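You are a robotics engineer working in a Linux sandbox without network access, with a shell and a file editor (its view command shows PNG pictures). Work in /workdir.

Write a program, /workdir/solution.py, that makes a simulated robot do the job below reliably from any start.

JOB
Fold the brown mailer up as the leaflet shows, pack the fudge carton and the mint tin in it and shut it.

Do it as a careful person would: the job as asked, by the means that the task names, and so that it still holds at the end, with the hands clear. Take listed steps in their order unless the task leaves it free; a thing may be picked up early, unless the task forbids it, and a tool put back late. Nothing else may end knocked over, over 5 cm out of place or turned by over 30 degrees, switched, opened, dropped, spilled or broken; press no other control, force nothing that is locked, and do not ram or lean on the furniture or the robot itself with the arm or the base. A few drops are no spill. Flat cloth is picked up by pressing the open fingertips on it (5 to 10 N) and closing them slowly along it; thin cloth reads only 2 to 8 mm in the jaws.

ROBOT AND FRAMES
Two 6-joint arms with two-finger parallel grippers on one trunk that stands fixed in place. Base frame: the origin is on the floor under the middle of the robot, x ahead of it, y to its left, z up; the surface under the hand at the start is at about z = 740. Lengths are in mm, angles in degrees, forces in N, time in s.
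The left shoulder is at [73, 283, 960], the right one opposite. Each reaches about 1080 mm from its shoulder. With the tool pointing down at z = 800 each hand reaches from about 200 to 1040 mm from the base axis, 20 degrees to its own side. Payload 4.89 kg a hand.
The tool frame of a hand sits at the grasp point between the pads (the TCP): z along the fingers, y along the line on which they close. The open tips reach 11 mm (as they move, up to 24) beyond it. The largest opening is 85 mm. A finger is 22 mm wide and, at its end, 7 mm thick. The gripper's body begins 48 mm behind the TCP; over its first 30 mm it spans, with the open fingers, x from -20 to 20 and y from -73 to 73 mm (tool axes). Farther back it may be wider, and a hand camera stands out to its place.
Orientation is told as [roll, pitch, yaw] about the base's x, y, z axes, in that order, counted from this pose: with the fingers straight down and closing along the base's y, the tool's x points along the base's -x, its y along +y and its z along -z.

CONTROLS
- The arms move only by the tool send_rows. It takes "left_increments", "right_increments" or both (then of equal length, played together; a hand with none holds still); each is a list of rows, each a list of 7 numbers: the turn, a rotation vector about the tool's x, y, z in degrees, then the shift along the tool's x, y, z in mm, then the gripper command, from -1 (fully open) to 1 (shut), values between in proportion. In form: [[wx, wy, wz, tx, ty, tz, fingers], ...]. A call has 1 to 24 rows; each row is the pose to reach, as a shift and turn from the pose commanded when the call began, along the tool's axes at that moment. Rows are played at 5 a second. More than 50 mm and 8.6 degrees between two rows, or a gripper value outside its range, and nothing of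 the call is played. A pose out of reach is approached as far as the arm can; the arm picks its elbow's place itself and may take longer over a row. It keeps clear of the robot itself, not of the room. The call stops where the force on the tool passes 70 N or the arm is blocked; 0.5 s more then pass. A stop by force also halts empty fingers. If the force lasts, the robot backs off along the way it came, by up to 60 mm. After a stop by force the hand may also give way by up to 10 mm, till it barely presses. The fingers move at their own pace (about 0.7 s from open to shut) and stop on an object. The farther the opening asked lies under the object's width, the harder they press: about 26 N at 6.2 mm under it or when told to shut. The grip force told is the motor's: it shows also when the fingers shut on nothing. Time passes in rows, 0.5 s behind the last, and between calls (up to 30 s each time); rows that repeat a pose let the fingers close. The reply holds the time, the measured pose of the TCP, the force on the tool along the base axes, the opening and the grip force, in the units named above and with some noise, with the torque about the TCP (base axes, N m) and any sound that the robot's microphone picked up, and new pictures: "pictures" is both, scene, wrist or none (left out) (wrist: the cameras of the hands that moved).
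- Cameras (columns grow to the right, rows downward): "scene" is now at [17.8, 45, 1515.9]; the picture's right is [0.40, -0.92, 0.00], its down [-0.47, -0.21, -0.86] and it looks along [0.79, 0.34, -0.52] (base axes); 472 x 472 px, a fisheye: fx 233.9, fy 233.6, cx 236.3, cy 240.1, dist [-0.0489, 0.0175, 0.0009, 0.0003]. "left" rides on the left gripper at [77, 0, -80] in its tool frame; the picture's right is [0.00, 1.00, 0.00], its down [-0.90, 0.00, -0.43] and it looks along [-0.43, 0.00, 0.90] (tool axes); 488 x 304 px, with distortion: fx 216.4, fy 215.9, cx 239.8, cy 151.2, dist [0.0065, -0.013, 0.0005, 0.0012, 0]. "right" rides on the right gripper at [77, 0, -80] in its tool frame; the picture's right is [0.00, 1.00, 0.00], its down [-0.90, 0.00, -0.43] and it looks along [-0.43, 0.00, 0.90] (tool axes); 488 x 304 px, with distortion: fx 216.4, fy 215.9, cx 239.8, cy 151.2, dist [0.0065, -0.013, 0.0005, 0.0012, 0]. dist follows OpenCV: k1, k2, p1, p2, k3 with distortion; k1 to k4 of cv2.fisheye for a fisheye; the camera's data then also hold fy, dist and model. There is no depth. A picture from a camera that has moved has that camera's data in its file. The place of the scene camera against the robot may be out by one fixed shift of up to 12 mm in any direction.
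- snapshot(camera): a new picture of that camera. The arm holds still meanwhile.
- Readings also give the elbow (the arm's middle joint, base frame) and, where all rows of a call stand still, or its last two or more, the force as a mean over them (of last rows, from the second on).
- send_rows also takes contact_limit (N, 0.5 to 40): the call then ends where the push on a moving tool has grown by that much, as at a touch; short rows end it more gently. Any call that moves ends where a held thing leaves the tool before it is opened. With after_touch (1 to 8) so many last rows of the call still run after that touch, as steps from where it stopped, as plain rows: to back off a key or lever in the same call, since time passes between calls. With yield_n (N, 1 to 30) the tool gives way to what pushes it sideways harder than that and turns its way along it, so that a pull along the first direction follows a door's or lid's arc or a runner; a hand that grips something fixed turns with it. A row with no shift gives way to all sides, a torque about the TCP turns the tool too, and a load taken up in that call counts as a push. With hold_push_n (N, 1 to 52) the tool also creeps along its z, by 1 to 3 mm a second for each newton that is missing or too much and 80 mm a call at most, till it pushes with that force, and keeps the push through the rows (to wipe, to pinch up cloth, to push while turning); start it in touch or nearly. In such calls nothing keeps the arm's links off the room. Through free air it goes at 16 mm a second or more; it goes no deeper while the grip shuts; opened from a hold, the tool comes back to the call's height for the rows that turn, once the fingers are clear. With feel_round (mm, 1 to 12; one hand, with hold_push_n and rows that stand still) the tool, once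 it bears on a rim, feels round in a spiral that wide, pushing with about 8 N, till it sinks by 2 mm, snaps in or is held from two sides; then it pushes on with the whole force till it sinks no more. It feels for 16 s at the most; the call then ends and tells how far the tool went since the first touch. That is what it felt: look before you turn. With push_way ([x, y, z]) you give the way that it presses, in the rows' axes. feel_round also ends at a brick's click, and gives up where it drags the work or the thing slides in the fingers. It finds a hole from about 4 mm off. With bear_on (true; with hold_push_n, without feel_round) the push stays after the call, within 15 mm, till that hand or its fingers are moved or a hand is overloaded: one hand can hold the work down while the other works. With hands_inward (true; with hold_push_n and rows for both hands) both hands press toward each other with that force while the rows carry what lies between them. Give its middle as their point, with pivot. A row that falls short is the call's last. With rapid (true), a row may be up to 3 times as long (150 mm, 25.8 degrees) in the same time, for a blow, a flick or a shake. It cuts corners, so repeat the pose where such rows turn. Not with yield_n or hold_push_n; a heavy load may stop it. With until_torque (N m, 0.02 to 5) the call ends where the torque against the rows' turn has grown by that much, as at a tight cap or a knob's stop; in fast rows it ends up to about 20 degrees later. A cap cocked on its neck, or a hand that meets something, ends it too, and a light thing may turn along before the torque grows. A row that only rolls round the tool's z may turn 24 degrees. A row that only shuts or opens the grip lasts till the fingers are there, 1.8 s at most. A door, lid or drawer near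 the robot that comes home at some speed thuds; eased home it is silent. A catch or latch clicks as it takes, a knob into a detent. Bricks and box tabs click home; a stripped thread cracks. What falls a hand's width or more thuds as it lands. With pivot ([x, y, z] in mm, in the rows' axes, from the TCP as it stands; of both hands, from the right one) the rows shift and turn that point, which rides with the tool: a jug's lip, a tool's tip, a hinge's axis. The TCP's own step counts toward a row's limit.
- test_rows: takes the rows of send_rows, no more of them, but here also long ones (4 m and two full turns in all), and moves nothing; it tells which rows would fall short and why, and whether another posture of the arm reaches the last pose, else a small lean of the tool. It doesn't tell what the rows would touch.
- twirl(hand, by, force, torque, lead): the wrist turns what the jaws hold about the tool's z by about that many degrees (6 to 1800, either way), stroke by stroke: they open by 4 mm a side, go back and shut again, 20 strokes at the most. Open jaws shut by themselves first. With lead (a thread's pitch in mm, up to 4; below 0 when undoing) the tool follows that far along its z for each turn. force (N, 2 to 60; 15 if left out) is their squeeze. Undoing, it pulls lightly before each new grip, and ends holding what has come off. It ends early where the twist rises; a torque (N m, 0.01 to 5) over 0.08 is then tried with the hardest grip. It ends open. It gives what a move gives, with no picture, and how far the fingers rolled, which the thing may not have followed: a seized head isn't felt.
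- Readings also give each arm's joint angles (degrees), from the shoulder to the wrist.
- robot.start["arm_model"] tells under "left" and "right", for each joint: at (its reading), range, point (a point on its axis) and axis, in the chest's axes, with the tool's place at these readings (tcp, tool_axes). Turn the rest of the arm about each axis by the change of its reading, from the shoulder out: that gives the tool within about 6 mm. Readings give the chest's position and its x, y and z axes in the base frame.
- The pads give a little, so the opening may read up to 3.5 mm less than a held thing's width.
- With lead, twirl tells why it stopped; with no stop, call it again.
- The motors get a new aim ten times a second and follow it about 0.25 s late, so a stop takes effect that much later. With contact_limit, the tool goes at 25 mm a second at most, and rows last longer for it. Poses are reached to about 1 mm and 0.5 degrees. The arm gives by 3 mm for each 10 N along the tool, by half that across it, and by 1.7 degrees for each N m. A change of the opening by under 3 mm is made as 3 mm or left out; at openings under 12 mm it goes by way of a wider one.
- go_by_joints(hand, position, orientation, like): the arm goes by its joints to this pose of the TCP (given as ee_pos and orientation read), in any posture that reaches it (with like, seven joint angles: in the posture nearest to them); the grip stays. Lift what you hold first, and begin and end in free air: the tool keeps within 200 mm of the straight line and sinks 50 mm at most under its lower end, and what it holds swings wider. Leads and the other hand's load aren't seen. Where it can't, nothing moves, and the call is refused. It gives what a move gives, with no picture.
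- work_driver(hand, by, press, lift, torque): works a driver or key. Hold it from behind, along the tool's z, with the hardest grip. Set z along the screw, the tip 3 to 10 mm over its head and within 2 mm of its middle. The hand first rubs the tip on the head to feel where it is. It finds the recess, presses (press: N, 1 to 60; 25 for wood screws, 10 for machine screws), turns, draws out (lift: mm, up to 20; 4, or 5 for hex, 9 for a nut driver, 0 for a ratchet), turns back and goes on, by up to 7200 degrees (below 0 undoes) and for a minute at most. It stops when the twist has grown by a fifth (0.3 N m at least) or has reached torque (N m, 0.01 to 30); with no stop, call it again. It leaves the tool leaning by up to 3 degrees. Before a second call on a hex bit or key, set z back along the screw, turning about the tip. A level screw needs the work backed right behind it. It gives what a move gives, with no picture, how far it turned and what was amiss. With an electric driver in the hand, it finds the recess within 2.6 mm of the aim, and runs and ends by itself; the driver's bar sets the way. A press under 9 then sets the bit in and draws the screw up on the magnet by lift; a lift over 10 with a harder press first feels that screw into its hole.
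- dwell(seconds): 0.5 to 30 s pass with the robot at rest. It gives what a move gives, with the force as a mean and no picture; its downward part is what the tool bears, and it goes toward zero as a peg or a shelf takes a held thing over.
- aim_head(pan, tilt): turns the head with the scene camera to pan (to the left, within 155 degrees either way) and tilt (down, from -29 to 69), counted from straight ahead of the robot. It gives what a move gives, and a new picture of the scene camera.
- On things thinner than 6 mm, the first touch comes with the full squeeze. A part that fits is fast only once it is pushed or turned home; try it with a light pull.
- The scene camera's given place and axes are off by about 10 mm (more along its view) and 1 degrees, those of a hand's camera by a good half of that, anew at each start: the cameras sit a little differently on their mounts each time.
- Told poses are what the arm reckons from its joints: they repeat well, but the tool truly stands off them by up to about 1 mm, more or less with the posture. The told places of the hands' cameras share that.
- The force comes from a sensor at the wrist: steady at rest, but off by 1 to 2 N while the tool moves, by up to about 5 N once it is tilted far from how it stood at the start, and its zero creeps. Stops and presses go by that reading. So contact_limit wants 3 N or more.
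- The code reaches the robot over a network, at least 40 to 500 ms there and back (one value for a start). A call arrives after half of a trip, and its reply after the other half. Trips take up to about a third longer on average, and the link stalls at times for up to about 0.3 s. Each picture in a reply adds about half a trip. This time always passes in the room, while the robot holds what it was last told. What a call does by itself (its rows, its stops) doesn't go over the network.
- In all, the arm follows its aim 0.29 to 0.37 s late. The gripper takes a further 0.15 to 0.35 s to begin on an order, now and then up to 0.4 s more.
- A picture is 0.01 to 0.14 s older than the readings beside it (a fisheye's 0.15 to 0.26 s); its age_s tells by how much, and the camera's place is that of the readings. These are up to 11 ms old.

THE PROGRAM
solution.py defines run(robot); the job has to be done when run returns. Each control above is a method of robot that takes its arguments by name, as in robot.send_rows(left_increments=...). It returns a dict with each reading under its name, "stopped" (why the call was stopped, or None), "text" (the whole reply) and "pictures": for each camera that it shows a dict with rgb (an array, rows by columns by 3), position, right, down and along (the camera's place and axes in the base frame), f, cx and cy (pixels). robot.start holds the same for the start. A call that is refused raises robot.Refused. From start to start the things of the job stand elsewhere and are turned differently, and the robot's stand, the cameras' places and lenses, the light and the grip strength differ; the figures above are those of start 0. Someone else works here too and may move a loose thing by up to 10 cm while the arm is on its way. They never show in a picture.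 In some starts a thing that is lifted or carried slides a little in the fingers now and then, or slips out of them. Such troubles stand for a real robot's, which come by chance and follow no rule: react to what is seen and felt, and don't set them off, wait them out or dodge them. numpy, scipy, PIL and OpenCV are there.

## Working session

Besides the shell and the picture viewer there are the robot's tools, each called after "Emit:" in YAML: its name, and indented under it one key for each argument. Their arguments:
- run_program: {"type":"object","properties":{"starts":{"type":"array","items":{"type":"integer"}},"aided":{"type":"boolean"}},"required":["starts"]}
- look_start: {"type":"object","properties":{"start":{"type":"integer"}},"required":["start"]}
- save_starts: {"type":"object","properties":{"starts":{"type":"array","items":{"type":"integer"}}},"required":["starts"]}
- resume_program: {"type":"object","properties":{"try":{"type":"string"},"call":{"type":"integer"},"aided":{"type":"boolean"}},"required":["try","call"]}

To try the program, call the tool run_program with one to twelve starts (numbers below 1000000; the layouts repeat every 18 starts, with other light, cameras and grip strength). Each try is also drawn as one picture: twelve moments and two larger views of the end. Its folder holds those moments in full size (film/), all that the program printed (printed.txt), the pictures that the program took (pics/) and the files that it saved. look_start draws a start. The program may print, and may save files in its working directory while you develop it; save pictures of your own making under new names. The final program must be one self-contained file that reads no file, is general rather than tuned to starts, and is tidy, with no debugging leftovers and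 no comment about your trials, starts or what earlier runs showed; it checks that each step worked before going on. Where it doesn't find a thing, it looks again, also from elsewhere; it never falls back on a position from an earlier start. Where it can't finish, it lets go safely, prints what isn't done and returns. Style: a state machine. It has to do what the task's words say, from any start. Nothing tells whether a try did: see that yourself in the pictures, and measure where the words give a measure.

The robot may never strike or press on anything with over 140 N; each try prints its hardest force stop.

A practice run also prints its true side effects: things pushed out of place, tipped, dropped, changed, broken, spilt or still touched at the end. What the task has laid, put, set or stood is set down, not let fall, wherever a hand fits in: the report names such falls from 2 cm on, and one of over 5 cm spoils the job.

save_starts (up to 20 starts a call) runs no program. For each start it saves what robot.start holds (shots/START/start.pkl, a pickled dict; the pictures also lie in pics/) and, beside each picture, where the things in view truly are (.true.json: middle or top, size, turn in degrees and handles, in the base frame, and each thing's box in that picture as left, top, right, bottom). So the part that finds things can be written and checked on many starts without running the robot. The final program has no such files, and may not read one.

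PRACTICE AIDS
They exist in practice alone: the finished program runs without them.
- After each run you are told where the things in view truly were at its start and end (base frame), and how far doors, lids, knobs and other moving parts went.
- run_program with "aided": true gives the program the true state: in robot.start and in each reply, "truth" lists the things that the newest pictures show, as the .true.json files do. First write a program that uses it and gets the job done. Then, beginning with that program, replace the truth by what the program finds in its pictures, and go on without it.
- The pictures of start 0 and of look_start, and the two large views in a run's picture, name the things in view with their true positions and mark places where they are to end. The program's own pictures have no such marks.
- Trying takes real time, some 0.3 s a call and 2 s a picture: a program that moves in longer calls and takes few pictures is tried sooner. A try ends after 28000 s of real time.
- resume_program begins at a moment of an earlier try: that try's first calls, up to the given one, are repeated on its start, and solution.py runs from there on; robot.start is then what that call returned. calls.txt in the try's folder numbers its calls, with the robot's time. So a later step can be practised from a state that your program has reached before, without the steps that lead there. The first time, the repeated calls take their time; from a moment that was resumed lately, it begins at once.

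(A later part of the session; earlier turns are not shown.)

```bash
cd /workdir; ls dev dev/src; wc -l dev/src/*
```

```text
dev:
bd
cam.py
col.py
e1.py
e10.py
e11.py
e12.py
e13.py
e14.py
e15.py
e16.py
e17.py
e18.py
e2.py
e3.py
e4.py
e5.py
e6.py
e7.py
e8.py
e9.py
jr.py
kin.py
lay.py
lib0.py
lib1.py
mk
model.py
mont.py
off.py
off2.py
ops.py
ops2.py
ops3.py
ops4.py
ops5.py
p_split.py
pr
reach.py
src
t.py

dev/src:
a_geometry.py
b_mailer.py
c_hands.py
d_eyes.py
e_aims.py
f_job.py
z_dev.py
   79 dev/src/a_geometry.py
  101 dev/src/b_mailer.py
  156 dev/src/c_hands.py
  103 dev/src/d_eyes.py
  113 dev/src/e_aims.py
  567 dev/src/f_job.py
  148 dev/src/z_dev.py
 1267 total
```

```bash
cd /workdir/dev; cat src/a_geometry.py src/b_mailer.py src/c_hands.py
```

```text
"""Fold a mailer as its leaflet shows, pack a fudge carton and a mint tin in it, and shut it.

Lengths are in mm, angles in degrees, forces in N. The mailer's frame has its origin on the table under the
middle of the floor panel, y toward the lid and z up. Every one-sided step is written for the +x side; the
other hand does it in the mirrored frame.
"""
import re
from collections import Counter, namedtuple

import cv2
import numpy as np
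from scipy.spatial.transform import Rotation

# ------------------------------------------------------------------------------------------------- geometry

TABLE = 740.0
X, Y, Z = np.eye(3)


class Trouble(Exception):
    """The job cannot go on."""


def vec(*values):
    return np.array(values, float)


def sin(angle):
    return np.sin(np.radians(angle))


def cos(angle):
    return np.cos(np.radians(angle))


def wrap(angle, period=360):
    return (angle + period / 2) % period - period / 2


def norm(vector):
    return np.linalg.norm(vector, axis=-1)


def unit(vector):
    return np.asarray(vector, float) / np.linalg.norm(vector, axis=-1, keepdims=True)


def turned(rotation_vector):
    return cv2.Rodrigues(np.radians(np.asarray(rotation_vector, float)))[0]


def rotation_vector(matrix):
    return Rotation.from_matrix(matrix).as_rotvec(degrees=True)


def heading(azimuth):
    return vec(cos(azimuth), sin(azimuth), 0)


def raised(direction, angle):
    """A level direction, raised toward z."""
    return direction * cos(angle) + Z * sin(angle)


class Frame:
    """A frame on the table. With side -1 its x axis is mirrored, and so are the tool's poses in it."""

    def __init__(self, x=0.0, y=0.0, yaw=0.0, side=1):
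        self.origin = vec(x, y, TABLE)
        self.axes = turned(Z * yaw) @ np.diag([side, 1.0, 1.0])
        self.flip = np.diag([1.0, side, 1.0])

    def to_base(self, points):
        return self.origin + np.asarray(points, float) @ self.axes.T

    def from_base(self, points):
        return (np.asarray(points, float) - self.origin) @ self.axes


# ----------------------------------------------------------------------------------------------- the things

CARD = 2.8
HALF_WIDTH, HALF_DEPTH = 88.2, 54.0                 # the floor, from its middle to the creases
EAR_CREASE, WING_CREASE = 84.9, 77.0                # from the middle line
WALL, RIDGE, LID = 59.0, 6.7, 104.6                 # from crease to crease
FRONT_EDGE = -112.0
LID_HINGE = vec(0, HALF_DEPTH + 0.6, CARD / 2 + WALL)

Panel = namedtuple("Panel", "parent crease away outline")


def cut_blank():
    """The panels of the flat blank. Those that come in pairs are keyed (name, side)."""
    def both_halves(half):
        return half + [(-x, y) for x, y in reversed(half)]

    panels = {
        "floor": Panel(None, (0, 0), (0, 1), both_halves([(88.2, -54), (88.2, 54)])),
        "front": Panel("floor", (0, -54), (0, -1), both_halves([(84.9, -112), (84.9, -54)])),
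        "back": Panel("floor", (0, 54), (0, 1), both_halves([(84.9, 54), (84.9, 113)])),
        "lid": Panel("back", (0, 113), (0, 1), both_halves([(77, 113), (77, 217.6)])),
        "flap": Panel("lid", (0, 217.6), (0, 1), both_halves([(73, 217.6), (73, 255), (58, 270.5)])),
    }
    paired = {
        "front ear": ("front", [(84.9, -56.5), (134, -56.5), (134, -97), (109, -112), (84.9, -112)]),
        "back ear": ("back", [(84.9, 56.5), (134, 56.5), (134, 97), (109, 112), (84.9, 112)]),
        "outer": ("floor", [(88.2, -55.5), (147.3, -55.5), (147.3, 55.5), (88.2, 55.5)]),
        "ridge": ("outer", [(147.3, -52), (154, -52), (154, 52), (147.3, 52)]),
        "inner": ("ridge", [(154, -51), (212, -49), (212, 49), (154, 51)]),
        "wing": ("lid", [(77, 116), (105, 133), (128, 159), (128, 197), (113, 212), (77, 212)]),
    }
    for side in (1, -1):
        for name, (parent, outline) in paired.items():
            points = [(side * x, y) for x, y in outline]
            panels[name, side] = Panel(parent if parent in panels else (parent, side), points[0], (side, 0), points)
    return panels


PANELS = cut_blank()


class Mailer:
    """What is believed of the mailer: its place on the table and the angle of each crease."""

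    def __init__(self, x, y, yaw):
        self.state = dict.fromkeys(PANELS, 0.0)
        self.put(x, y, yaw)

    def __getitem__(self, key):
        return self.state[key]

    def __setitem__(self, key, value):
        self.state[key] = value

    def put(self, x, y, yaw):
        self.state.update(x=x, y=y, yaw=yaw)

    def place(self):
        return vec(self["x"], self["y"], self["yaw"])

    def frame(self, side=1):
        return Frame(*self.place(), side)

    def panel_poses(self):
        """For each panel the turn and shift that take the flat blank's points to the base frame."""
        frame = self.frame()
        poses = {"floor": (frame.axes, frame.to_base(Z * CARD / 2))}
        for name, panel in PANELS.items():
            if panel.parent is not None:
                fold = turned(vec(panel.away[1], -panel.away[0], 0) * self[name])
                crease = vec(*panel.crease, 0)
                axes, shift = poses[panel.parent]
                poses[name] = (axes @ fold, axes @ (crease - fold @ crease) + shift)
        return poses


class Item:
    """A thing to pack: its size, its tint (1 pink, -1 green) and where it is believed to lie."""

    def __init__(self, name, size, tint):
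        self.name, self.size, self.tint = name, vec(*size), tint
        self.state = dict(x=0.0, y=0.0, yaw=0.0)
        self.foot = 0.0

    def middle(self):
        return vec(self.state["x"], self.state["y"], TABLE)


class Table:
    """The table's near edge (x) and its two ends (y)."""

    def __init__(self, edge, right, left):
        self.edge, self.right, self.left = edge, right, left

    def spots(self):
        """Places within easy reach where an item may be set aside."""
        return [vec(x, y, TABLE) for x in np.arange(self.edge + 90, min(self.edge + 350, 900), 20)
                for y in np.arange(max(self.right + 80, -520), min(self.left - 80, 520), 20)]


# ------------------------------------------------------------------------------------------------ the hands

HANDS = ("left", "right")
OPEN, SHUT = 85.0, 0.0
FINGER = 6.6                                        # thickness of a fingertip
TOOL_DOWN = np.diag([-1.0, 1.0, -1.0])
EASY_ROLL = {"left": -25, "right": 25}              # the roll that puts the wrist in the middle of its range

# A waypoint: the point between the ends of the fingers, the tool's axes, the opening. None keeps a part.
Aim = namedtuple("Aim", "tip axes gap", defaults=(None, None, None))
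STAY = Aim()


def tip_length(gap):
    """How far the fingertips reach beyond the TCP; they swing on links."""
    return np.sqrt(57.15 ** 2 - (gap / 2 - 4.9) ** 2) - 33.2


def pointing(camera, lean=0, toward=0):
    """Tool axes with the camera at one azimuth and the wrist leaning toward another."""
    return turned(heading(toward + 90) * lean) @ turned(Z * (camera - 180)) @ TOOL_DOWN


def pointing_from(wrist, closing):
    """Tool axes from the direction toward the wrist and the line on which the fingers close."""
    z = -unit(wrist)
    y = unit(closing - z * (z @ closing))
    return np.column_stack([np.cross(y, z), y, z])


def backed(aim, distance, gap=None):
    """The same aim, drawn back along the fingers."""
    return Aim(aim.tip - aim.axes[:, 2] * distance, aim.axes, gap)


def opened(aim, gap):
    """The aim at which the hand stands still while its shut fingers open."""
    return backed(aim, tip_length(SHUT) - tip_length(gap), gap)


def lean_and_roll(axes, hand):
    wrist = -axes[:, 2]
    normal = np.cross(Z, wrist)
    lean = normal / max(norm(normal), 1e-9) * np.degrees(np.arctan2(norm(normal), wrist[2]))
    camera = turned(-lean) @ axes[:, 0]
    roll = np.degrees(np.arctan2(-camera[1], -camera[0]))
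    return lean, EASY_ROLL[hand] + wrap(roll - EASY_ROLL[hand])


def turning(start, end, hand):
    """The size of a turn and its course over 0..1; a wide roll goes the way that the wrist can go."""
    (lean0, roll0), (lean1, roll1) = lean_and_roll(start, hand), lean_and_roll(end, hand)
    if abs(roll1 - roll0) <= 45:
        whole = rotation_vector(start.T @ end)
        return norm(whole), lambda t: start @ turned(whole * t)
    swing = norm(lean1 - lean0)
    return (1.1 * np.hypot(swing, abs(roll1 - roll0) + 0.3 * swing),
            lambda t: turned(lean0 + (lean1 - lean0) * t) @ turned(Z * (roll0 + (roll1 - roll0) * t)) @ TOOL_DOWN)


def stretch(points, side):
    """How far points lie from the shoulder on the right (1) or left (-1) side, seen from above."""
    return norm(points[..., :2] - vec(73, -283 * side))


def tool_pose(reply, hand):
    axes = Rotation.from_euler("xyz", reply[hand + "_orientation"], degrees=True).as_matrix() @ TOOL_DOWN
    return vec(*reply[hand + "_ee_pos"]), axes


class Hands:
    """Plays waypoints as rows and keeps the readings."""

    def __init__(self, robot):
        self.robot, self.reply = robot, robot.start
        self.told = {hand: tool_pose(self.reply, hand) for hand in HANDS}
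        self.gap = {hand: min(OPEN, self.opening(hand)) for hand in HANDS}
        self.bias = dict.fromkeys(HANDS, np.zeros(3))
        self.events = Counter()

    def call(self, control, **arguments):
        self.reply = {**self.reply, **getattr(self.robot, control)(**arguments)}
        self.events["click"] += self.reply["text"].count("click")
        return self.reply

    def opening(self, hand):
        return self.reply[hand + "_finger_gap"]

    def force(self, hand, frame):
        return (vec(*self.reply[hand + "_contact_force"]) - self.bias[hand]) @ frame.axes

    def settle(self, hand):
        """In free air and at rest: take the readings as the commanded pose and as zero force."""
        self.told[hand] = tool_pose(self.reply, hand)
        self.bias[hand] = vec(*self.reply[hand + "_contact_force"])

    def aim(self, hand, frame, measured=False):
        place, axes = tool_pose(self.reply, hand) if measured else self.told[hand]
        tip = place + axes[:, 2] * tip_length(self.gap[hand])
        return Aim(frame.from_base(tip), frame.axes.T @ axes @ frame.flip, self.gap[hand])

    def rows_through(self, frame, paths, step, turn):
        """For each hand the TCP's place, axes and opening at each row; the hands pass waypoints together."""
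        at = {hand: self.aim(hand, frame) for hand in paths}
        rows = {hand: [] for hand in paths}
        for index in range(max(len(path) for path in paths.values())):
            legs, count = {}, 1
            for hand, path in paths.items():
                given = path[min(index, len(path) - 1)]
                goal = Aim(*(old if new is None else np.array(new, float) for old, new in zip(at[hand], given)))
                size, course = turning(*(frame.axes @ aim.axes @ frame.flip for aim in (at[hand], goal)), hand)
                count = max(count, int(np.ceil(max(norm(goal.tip - at[hand].tip) / step, size / turn) - 1e-6)))
                legs[hand] = (at[hand], goal, course)
                at[hand] = goal
            for hand, (start, goal, course) in legs.items():
                for t in np.arange(1, count + 1) / count:
                    axes, gap = course(t), start.gap + (goal.gap - start.gap) * t
                    tip = frame.to_base(start.tip + (goal.tip - start.tip) * t)
                    rows[hand].append((tip - axes[:, 2] * tip_length(gap), axes, float(gap)))
        return rows

    def increment(self, hand, place, axes, gap):
        told_place, told_axes = self.told[hand]
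        shift = (place - told_place) @ told_axes
        return [*rotation_vector(told_axes.T @ axes).tolist(), *shift.tolist(), 1 - 2 * gap / OPEN]

    def move(self, frame, paths, step=40, turn=8, touch=None, carrying=False):
        """Follow the paths at so many mm and degrees a row. False: a touch or a lost load ended it early."""
        rows = self.rows_through(frame, paths, step, turn)
        done, count = 0, len(next(iter(rows.values())))
        while done < count:
            parts = {hand: rows[hand][done:done + 24] for hand in rows}
            arguments = {hand + "_increments": [self.increment(hand, *row) for row in part]
                         for hand, part in parts.items()}
            if touch:
                arguments["contact_limit"] = touch
            stopped = self.call("send_rows", **arguments)["stopped"]
            if not stopped:
                for hand, part in parts.items():
                    self.told[hand], self.gap[hand] = part[-1][:2], part[-1][2]
                done += 24
                continue
            found = re.search(r"row (\d+)", stopped)
            played = min(max(int(found.group(1)), 1), count - done) if found else 1
            self.told = {hand: tool_pose(self.reply, hand) for hand in HANDS}
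            self.gap.update({hand: part[played - 1][2] for hand, part in parts.items()})
            lost = "left the tool" in stopped
            if lost and not carrying:
                done += played
            elif lost or touch:
                return False
            else:
                raise Trouble(stopped)
        return True
```

```bash
cd /workdir/dev; cat src/d_eyes.py src/e_aims.py src/z_dev.py; cat bd
```

```text
# ------------------------------------------------------------------------------------------------- the eyes

class View:
    """A picture and the camera that took it."""

    def __init__(self, picture, tool_axes=None):
        self.rgb = np.asarray(picture["rgb"], np.float32)
        self.position = vec(*picture["position"])
        self.axes = turned(rotation_vector(np.column_stack([picture[name] for name in ("right", "down", "along")])))
        self.tool_axes = tool_axes
        self.focus = vec(picture["f"], picture.get("fy", picture["f"]))
        self.centre = vec(picture["cx"], picture["cy"])
        self.lens = np.r_[picture.get("dist", []), np.zeros(5)]
        self.fisheye = picture.get("model") == "fisheye"

    def project(self, points):
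        x, y, z = np.moveaxis((points - self.position) @ self.axes, -1, 0)
        k = self.lens
        if self.fisheye:
            radius = np.hypot(x, y) + 1e-9
            angle = np.arctan2(radius, z)
            scale = angle * np.polyval([k[3], k[2], k[1], k[0], 1], angle ** 2) / radius
            u, v = x * scale, y * scale
        else:
            x, y = (np.clip(value / np.maximum(z, 1e-3), -2, 2) for value in (x, y))
            square = x * x + y * y
            scale = np.polyval([k[4], k[1], k[0], 1], square)
            u = x * scale + 2 * k[2] * x * y + k[3] * (square + 2 * x * x)
            v = y * scale + 2 * k[3] * x * y + k[2] * (square + 2 * y * y)
        return np.stack([u, v], -1) * self.focus + self.centre


def sample(image, pixels):
    return cv2.remap(image, pixels.astype(np.float32), None, cv2.INTER_LINEAR)


def grid(xs, ys, height):
    return np.stack(np.broadcast_arrays(xs[:, None], ys[None, :], TABLE + height), -1)


def chroma(rgb):
    """Warmth (red against blue) and tint (magenta against green), both free of the brightness."""
    red, green, blue = np.moveaxis(np.log(rgb + 8), -1, 0)
    return red - blue, (red + blue) / 2 - green


def blank_stencil(yaw, cell):
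    """The flat blank (1) and a margin round it (-1), as a square array centred on the floor panel."""
    half = int(300 / cell)
    mask = np.zeros((2 * half + 1,) * 2, np.uint8)
    for panel in PANELS.values():
        corners = np.array(panel.outline) @ turned(Z * yaw)[:2, :2].T / cell + half
        cv2.fillConvexPoly(mask, np.round(corners[:, ::-1] * 16).astype(np.int32), 1, shift=4)
    return 2 * mask.astype(np.float32) - cv2.dilate(mask, np.ones((2 * int(16 / cell) + 1,) * 2, np.uint8))


def match_blank(evidence, points, yaws):
    """The best place of the flat blank in a top view that holds 1 for card and -1 for table."""
    cell, best = points[1, 0, 0] - points[0, 0, 0], (-np.inf,)
    for yaw in yaws:
        stencil = blank_stencil(yaw, cell)
        score = cv2.filter2D(evidence, -1, stencil, borderType=cv2.BORDER_CONSTANT) / np.abs(stencil).sum()
        at = np.unravel_index(score.argmax(), score.shape)
        best = max(best, (score[at], *points[at][:2], yaw))
    return best


class Eyes:
    def view(self, reply, hand):
        return reply

    def survey(self, picture, items):
        """The table, the flat blank and the items, roughly, in a picture of the head camera."""
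        view = View(picture)
        xs, ys = np.arange(250.0, 1300, 5), np.arange(-900.0, 900, 5)
        points = grid(xs, ys, CARD)
        rgb = cv2.GaussianBlur(sample(view.rgb, view.project(points)), (0, 0), 0.8)
        warmth, tint = chroma(rgb)
        near = (np.abs(points[..., 0] - 800) < 150) & (np.abs(points[..., 1]) < 500)
        cool = near & (warmth < np.percentile(warmth[near], 40))
        table_warmth, table_tint, light = (np.median(value[cool]) for value in (warmth, tint, rgb[..., 2]))
        warmth, tint = warmth - table_warmth, tint - table_tint
        blue = (np.abs(warmth) < 0.15) & (np.abs(tint) < 0.06) & (rgb[..., 2] > 0.5 * light)
        _, labels = cv2.connectedComponents(cv2.morphologyEx(blue.astype(np.uint8), cv2.MORPH_OPEN, np.ones((3, 3))))
        blue = (labels > 0) & (np.bincount(labels[cool], minlength=labels.max() + 1) > 200)[labels]
        edge = np.percentile(xs[blue[:, np.abs(ys) < 450].argmax(0)], 30) + 18
        band = blue[(xs > edge + 20) & (xs < edge + 250)]
        table = Table(edge, np.median(ys[band.argmax(1)]), np.median(ys[::-1][band[:, ::-1].argmax(1)]))
        top = ((points[..., 0] > edge - 10) & (points[..., 0] < edge + 650)
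               & (points[..., 1] > table.right) & (points[..., 1] < table.left))
        evidence = (top & (warmth > 0.5) & (np.abs(tint) < 0.15)).astype(np.float32) - blue
        yaw = match_blank(evidence, points, np.arange(-180, 180, 6))[3]
        score, *place = match_blank(evidence, points, yaw + np.arange(-4, 5))
        found = score > 0.55
        for item in items:
            tint = chroma(sample(view.rgb, view.project(grid(xs, ys, item.size[2] / 2))))[1] - table_tint
            strength = cv2.GaussianBlur(np.clip(item.tint * tint - 0.06, 0, 0.2) * top, (0, 0), 5)
            at = np.unravel_index(strength.argmax(), strength.shape)
            item.state.update(zip("xy", points[at]))
            found &= strength[at] > 0.01
        return table, Mailer(*place) if found else None


# ---------------------------------------------------------------------------- where the fingers meet the card

def nose(axes, normal):
    """From the tip's middle to the corner of the shut fingers that bears on a face with this normal."""
    a = -normal @ axes
    size = np.hypot(a[0], a[2])
    return axes @ vec(6.5 * np.tanh(8 * a[0]) + 4.5 * a[0] / size, FINGER * np.tanh(8 * a[1]), 4.5 * (a[2] / size - 1))


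def bearing(point, normal, axes):
    """Shut fingers on a face of the card; the point lies inside the card."""
    return Aim(point + normal * CARD / 2 - nose(axes, normal), axes, SHUT)


def shifted(aim, shift):
    return aim._replace(tip=aim.tip + shift)


def pinning(side):
    """Tool axes in the base frame for a hand that leans to its own side, with the camera looking inward."""
    return pointing(-90 * side, 15, -90 * side)


def front_pinch(angle, floor=0):
    """The front wall pinched to move the blank; the floor may be swung up about the back crease."""
    crease = vec(30, HALF_DEPTH, CARD / 2) + raised(-Y, floor) * 2 * HALF_DEPTH
    return Aim(crease + raised(-Y, floor + angle) * 28, pointing(0, 90 - floor - angle, -90), SHUT)


def front_hold(angle=88):
    """The front wall pinched by a hand that keeps clear of the +x side."""
    tip = vec(-36, -HALF_DEPTH, CARD / 2) + raised(-Y, angle) * 28
    return Aim(tip, turned(X * (90 - angle)) @ pointing(180, 18, 180), SHUT)


def back_push(angle):
    lean = np.interp(angle, (55, 70, 90, 120, 160), (53, 55, 50, 37, 26))
    point = vec(20, HALF_DEPTH, CARD / 2) + raised(Y, angle) * 45
    return bearing(point, raised(Y, angle - 90), pointing(90, lean, 90))


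def ear_push(end, wall, angle, reach, loose):
    """A push on the front (end -1) or back (end 1) ear; a wall that nothing holds leans away under it."""
    wall += loose * 6 * (8.4 + 0.42 * angle) * cos(angle) / reach * (angle > 0)
    up, inward = raised(Y * end, wall), raised(Y * end, wall + 90)
    point = vec(EAR_CREASE, HALF_DEPTH * end, CARD / 2) + up * 18 + (X * cos(angle) + inward * sin(angle)) * reach
    return bearing(point, X * sin(angle) - inward * cos(angle), pointing(-90, 45, -18 * (end > 0)))


def back_ear_pinch(wall):
    point = vec(EAR_CREASE + 0.6, HALF_DEPTH, CARD / 2) + raised(Y, wall) * 32 + raised(Y, wall + 90) * 27
    return Aim(point, turned(X * (wall - 70)) @ pointing(-90), SHUT)


def inner_push(outer, bend, lean):
    """A push on the inner wall, which stands bent by so much against the outer one."""
    point = (vec(HALF_WIDTH, 8, CARD / 2) + raised(X, outer) * WALL + raised(X, outer + bend / 2) * RIDGE
             + raised(X, outer + bend) * 42)
    aim = bearing(point, raised(X, outer + bend - 90), pointing(180, lean, 0))
    return aim._replace(tip=vec(aim.tip[0], 8, aim.tip[2]))


def rolling(height, lean, gap, outer=90):
    """The end of the outer finger's pad on the outer wall, the other finger over the inner wall."""
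    point = vec(HALF_WIDTH, 0, CARD / 2) + raised(X, outer) * (height - CARD / 2) + raised(X, outer - 90) * CARD / 2
    return Aim(point - raised(X, -lean) * gap / 2, pointing(-90, lean, 0), gap)


def side_pinch():
    """The finished side wall on the -x side, pinched to hold the box."""
    return Aim(vec(-85, -22, 40), pointing(-90, 22, -90), SHUT)


def wing_pinch(lid, angle):
    """Here and below, lid is the lid's slope: 90 upright, 180 shut."""
    along, inward = raised(Y, lid), raised(Y, lid + 90)
    outward = X * cos(angle) + inward * sin(angle)
    axes = pointing_from(outward * cos(35) + along * sin(35), inward * cos(angle) - X * sin(angle))
    return Aim(LID_HINGE + X * WING_CREASE + outward * 22 + along * 60, axes, SHUT)


def wing_plough(lid, angle, behind, reach=31):
    """The front finger bears on the wing and folds it over, the rear one stands behind the lid."""
    along, inward = raised(Y, lid), raised(Y, lid + 90)
    across = WING_CREASE + reach * cos(angle) + CARD / 2 * sin(angle) + 4.5
    ahead = reach * sin(angle) - CARD / 2 * cos(angle) - FINGER * np.clip((100 - angle) / 20, 0, 1)
    gap = max(ahead + CARD / 2 + behind, 4)
    axes = pointing_from(X * cos(42) + along * sin(42), inward)
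    return Aim(LID_HINGE + X * across + along * 54 + inward * (ahead - gap / 2), axes, gap)


def flap_pinch(lid, angle):
    along = raised(Y, lid + angle)
    tip = LID_HINGE + X * 30 + raised(Y, lid) * LID + along * 24
    return Aim(tip, pointing_from(along, raised(Y, lid + angle + 90)), SHUT)


def straddling(point, slope, gap, finger):
    """The fingers astride the flap's crease, with the end of the front (1) or rear (-1) pad at the point."""
    tip = point + raised(Y, slope - 90) * finger * gap / 2 + raised(Y, slope) * 2
    return Aim(tip, turned(X * (slope - 90)) @ pointing(0, 16, 0), gap)


def flap_push(lid, angle):
    slope, normal = max(110, lid - 36), lid + angle - 90
    point = LID_HINGE + raised(Y, lid) * LID + raised(Y, lid + angle) * 35
    return straddling(point + raised(Y, normal) * (CARD / 2 + FINGER * max(0, sin(slope - normal))), slope, 43, 1)


def lid_push(lid, slope, gap):
    return straddling(LID_HINGE + raised(Y, lid) * (LID - 32) + raised(Y, lid - 90) * CARD / 2, slope, gap, -1)




# ======================================================================================== DEV OVERLAY
import pickle, base64, time, traceback
np.set_printoptions(precision=1, suppress=True, linewidth=200)
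DEV = dict(truth=True, stop=None, resume=None, log=False, edges={})
#CONFIG
TRUE_NAMES = {'front wall': 'front', 'back wall': 'back', 'lid': 'lid', 'tuck flap': 'flap'}
for _w, _s in (('right', 1), ('left', -1)):
    for _a, _b in (('front ear', 'front ear'), ('back ear', 'back ear'), ('outer wall', 'outer'), ('wall top', 'ridge'), ('inner wall', 'inner'), ('lid wing', 'wing')):
        TRUE_NAMES[_w + ' ' + _a] = (_b, _s)
def short(k): return k[:2] if isinstance(k, str) else 'RL'[k[1] < 0] + ''.join(w[0] for w in k[0].split()).upper()
def fake(robot): return type(robot).__name__ == 'Fake'
def things(T): return {t['name'].replace('brown mailer ', ''): t for t in (T.get('things', T) if isinstance(T, dict) else T or [])}
def true_state(D):
    S = {TRUE_NAMES[n]: t['now'] for n, t in D.items() if n in TRUE_NAMES and 'now' in t}
    m = D.get('brown mailer')
    if m:
        yaw = m['yaw']; A = []
        if m['tilt'] < 3:
            for n, v in (('tuck flap', None), ('back wall', None), ('front wall', None)):
                if n in D and 'axis' in D[n]:
                    A.append(wrap(np.degrees(np.arctan2(D[n]['axis'][1], D[n]['axis'][0])) - yaw, 180))
        S.update(x=m['centre'][0], y=m['centre'][1], yaw=yaw + (np.clip(np.mean(A), -.5, .5) if A else 0))
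    return S
class Spy:
    def __init__(s, robot): s.r = robot; s.n = 0; s.start = robot.start; s.Refused = robot.Refused; s.last = robot.start
    def __getattr__(s, name):
        f = getattr(s.r, name)
        def g(**k):
            r = f(**k); s.n += 1; s.last = r
            ex = [l[:25] + l[62:150] if 'reach' in l else l[:90] for l in r['text'].split('\n') if l.startswith('heard') or 'short' in l or 'reach' in l]
            st = r.get('stopped')
            if ex or st and 'left the tool' not in st and 'as was asked' not in st: print('   [%d]' % s.n, (st or '')[:90], *ex)
            return r
        return g
JOB = None
def truth_now():
    if fake(JOB.robot.r): return {}
    return things(JOB.robot.snapshot(camera='scene').get('truth'))
def show(tag='', D=None):
    if fake(JOB.robot.r): return
    D = truth_now() if D is None else D; S = true_state(D); o = []
    if 'x' in S and JOB.box: o.append('d%s %.1f t%d' % (JOB.frame.from_base((S['x'], S['y'], 740))[:2], wrap(S['yaw'] - JOB.box['yaw']), D['brown mailer']['tilt']))
    o += ['%s=%.0f' % (short(k), v) for k, v in S.items() if k not in PLACE and abs(v) > 3.5 and not (abs(v - 90) < 2.5 and JOB.box and JOB.box[k] in (88, 90, 92) and 'inner wall' in str(JOB.done))]
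    for it in (JOB.carton, JOB.tin):
        t = D.get(it.name)
        if t and JOB.box and norm(vec(*t['centre']) - JOB.frame.origin) < 120: o.append('%s%s %.0f' % (it.name[0], JOB.box.frame().from_base(t['centre']), wrap(t['yaw'] - JOB.box['yaw'], 180)))
    print('  T[%d] %s' % (JOB.robot.n, tag), *o)
def hands_log(tag=''):
    H = JOB.hands; f = JOB.frame if JOB.box else ROOM
    if not fake(JOB.robot.r): print('  H[%d] %s' % (JOB.robot.n, tag), *['%s%s e%s F%s g%.1f' % (h[0].upper(), H.aim(h, f, True).tip, H.aim(h, f, True).tip - H.aim(h, f).tip, H.force(h, f), H.opening(h)) for h in HANDS if H.aim(h, f).tip[2] < 200])
RECORDS = []
def record(kind, views, **k):
    if fake(JOB.robot.r): return
    RECORDS.append(0); D = {}
    for v in views: D.update(things(getattr(v, 'truth', None)))
    pickle.dump(dict(kind=kind, n=JOB.robot.n, state=JOB.now, side=JOB.side, replies=[v.dev for v in views], truth=D, **k), open('look_%03d.pkl' % JOB.robot.n, 'wb'))
    return D
class DevView: pass
class DevTable:
    def __init__(s, edge): s.edge = edge
    def spots(s): return [vec(x, y, TABLE) for x in np.arange(s.edge + 90, s.edge + 330, 20) for y in np.arange(-500, 501, 20)]
RealEyes = Eyes
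class Eyes(RealEyes):
    def view(self, reply, hand):
        v = DevView() if DEV['truth'] or fake(JOB.robot.r) else RealEyes.view(self, reply, hand)
        v.truth = reply.get('truth'); v.dev = ({k: x for k, x in reply.items() if k not in ('text', 'truth')}, hand)
        return v
    def survey(self, picture, items):
        if fake(JOB.robot.r): D = things(JOB.robot.r.layout)
        else:
            D = things(JOB.robot.last.get('truth')); pickle.dump(dict(kind='survey', picture=picture, truth=D), open('look_%03d.pkl' % JOB.robot.n, 'wb'))
        if not DEV['truth'] and not fake(JOB.robot.r): return RealEyes.survey(self, picture, items)
        S = true_state(D)
        for it in items: t = D[it.name]; it.state.update(x=t['centre'][0], y=t['centre'][1], yaw=t['yaw'])
        table = DevTable(JOB.robot.r.edge) if fake(JOB.robot.r) else RealEyes.survey(self, picture, [Item(i.name, i.size, i.tint) for i in items])[0]
        return table, Mailer(S['x'], S['y'], S['yaw'])
    def calibrate(self, views, box):
        record('calibrate', views, before=dict(box.state))
        return True if DEV['truth'] or fake(JOB.robot.r) else RealEyes.calibrate(self, views, box)
    def fit_mailer(self, views, box, free, **k):
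        if fake(JOB.robot.r): return True
        D = record('mailer', views, before=dict(box.state), free=free, k=k, mounts=getattr(self, 'mounts', None), items=[(dict(i.state), i.foot) for i in (JOB.carton, JOB.tin)])
        if not DEV['truth']:
            t = time.process_time(); ok = RealEyes.fit_mailer(self, views, box, free, **k); S = true_state(D)
            print('  fit[%d]' % JOB.robot.n, ok, *['%s=%.1f(%+.1f)' % (short(k), box[k], wrap(box[k] - S[k]) if k in S else np.nan) for k in free], '%.1fs' % (time.process_time() - t))
            return ok
        D2 = truth_now(); D2.update(D); show('look', D2); S = true_state(D2)
        box.state.update({k: S[k] for k in free if k in S})
        return True
    def fit_item(self, views, item, *a, **k):
        if fake(JOB.robot.r): return True
        D = record('item', views, before=dict(item.state), name=item.name, foot=item.foot, mounts=getattr(self, 'mounts', None), box=dict(JOB.box.state)); t = D.get(item.name)
        if not DEV['truth']:
            ok = RealEyes.fit_item(self, views, item, *a, **k)
            print('  item[%d]' % JOB.robot.n, item.name, ok, vec(*item.state.values()), t and (vec(*item.state.values())[:2] - t['centre'][:2], round(wrap(item.state['yaw'] - t['yaw'], 180), 1), t['tilt']))
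            return ok
        t = t or truth_now().get(item.name)
        if t: print('  item[%d]' % JOB.robot.n, item.name, t['centre'], t['yaw'], t['tilt'], 'moved', vec(*t['centre'])[:2] - item.middle()[:2]); item.state.update(x=t['centre'][0], y=t['centre'][1], yaw=t['yaw'])
        return bool(t)
def freeze(o):
    if isinstance(o, (Mailer, Item, Eyes, DevTable, Hands)) or type(o).__name__ == 'Table': return ('obj', type(o).__name__, {k: freeze(v) for k, v in vars(o).items() if k not in ('robot', 'reply')})
    return o
def thaw(o):
    if isinstance(o, tuple) and len(o) == 3 and isinstance(o[0], str) and o[0] == 'obj':
        x = object.__new__(globals()[o[1]]); vars(x).update({k: thaw(v) for k, v in o[2].items()}); return x
    return o
_move = Hands.move
def move(self, frame, paths, *a, **k):
    r = _move(self, frame, paths, *a, **k)
    if JOB.now in DEV.get('trace', ()): hands_log(str(r)); show()
    return r
Hands.move = move
RealJob = Job
class Job(RealJob):
    def step(self, state):
        self.now = state
        if state == DEV['stop'] or (state, self.side) == DEV['stop']: return None
        print('== %s %+d call %d t=%.0f' % (state, self.side, self.robot.n, self.hands.reply['time']))
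        if not fake(self.robot.r):
            pickle.dump((state, self.robot.n, {k: freeze(v) for k, v in vars(self).items() if k not in ('robot', 'load')}), open('state_%03d.pkl' % self.robot.n, 'wb'))
        return RealJob.step(self, state)
    def wait(self, seconds):
        RealJob.wait(self, seconds)
        if DEV['log']: hands_log('wait'); show('wait')
    def pinch(self, hand, *a, **k):
        ok = RealJob.pinch(self, hand, *a, **k)
        if DEV['log']: hands_log('pinch')
        return ok or fake(self.robot.r)
    def press(self, *a, **k):
        ok = RealJob.press(self, *a, **k)
        if DEV['log']: hands_log('press')
        return ok or fake(self.robot.r)
def run(robot):
    global JOB
    JOB = Job(Spy(robot)); state = 'survey'
    if DEV['resume']:
        state, JOB.robot.n, saved = pickle.loads(base64.b64decode(DEV['resume']))
        for k, v in saved.items():
            x = thaw(v)
            if k in ('hands', 'eyes'): vars(getattr(JOB, k)).update(vars(x))
            else: setattr(JOB, k, x)
        JOB.tries.clear()
    try: JOB.run(state)
    except Exception: traceback.print_exc(file=__import__('sys').stdout)
    print('END call', JOB.robot.n, 't', JOB.hands.reply['time'])
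    if JOB.box and JOB.robot.start.get('truth') is not None: show('end')
#!/usr/bin/env python3
"""bd [final] [key=value ...] [resume=RUN:CALL] [patch=file.py]"""
import sys,glob,base64,py_compile,pickle
src=''.join(open(f).read() for f in sorted(glob.glob('/workdir/dev/src/[a-f]_*.py')))
if 'final' not in sys.argv:
    cfg={}; extra=''
    for a in sys.argv[1:]:
        k,v=a.split('=',1)
        if k=='resume':
            r,c=v.split(':'); f=glob.glob(f'/workdir/runs/{r}*/**/state_{int(c):03d}.pkl',recursive=True)[0]
            cfg[k]=base64.b64encode(open(f,'rb').read()).decode(); print('resume',f,pickle.load(open(f,'rb'))[:2])
        elif k=='patch': extra+=open(v).read()
        else:
            try: cfg[k]=eval(v)
            except NameError: cfg[k]=v
    src+=open('/workdir/dev/src/z_dev.py').read().replace('#CONFIG',f'DEV.update({cfg!r})')+extra
open('/workdir/solution.py','w').write(src); py_compile.compile('/workdir/solution.py',doraise=True)
```

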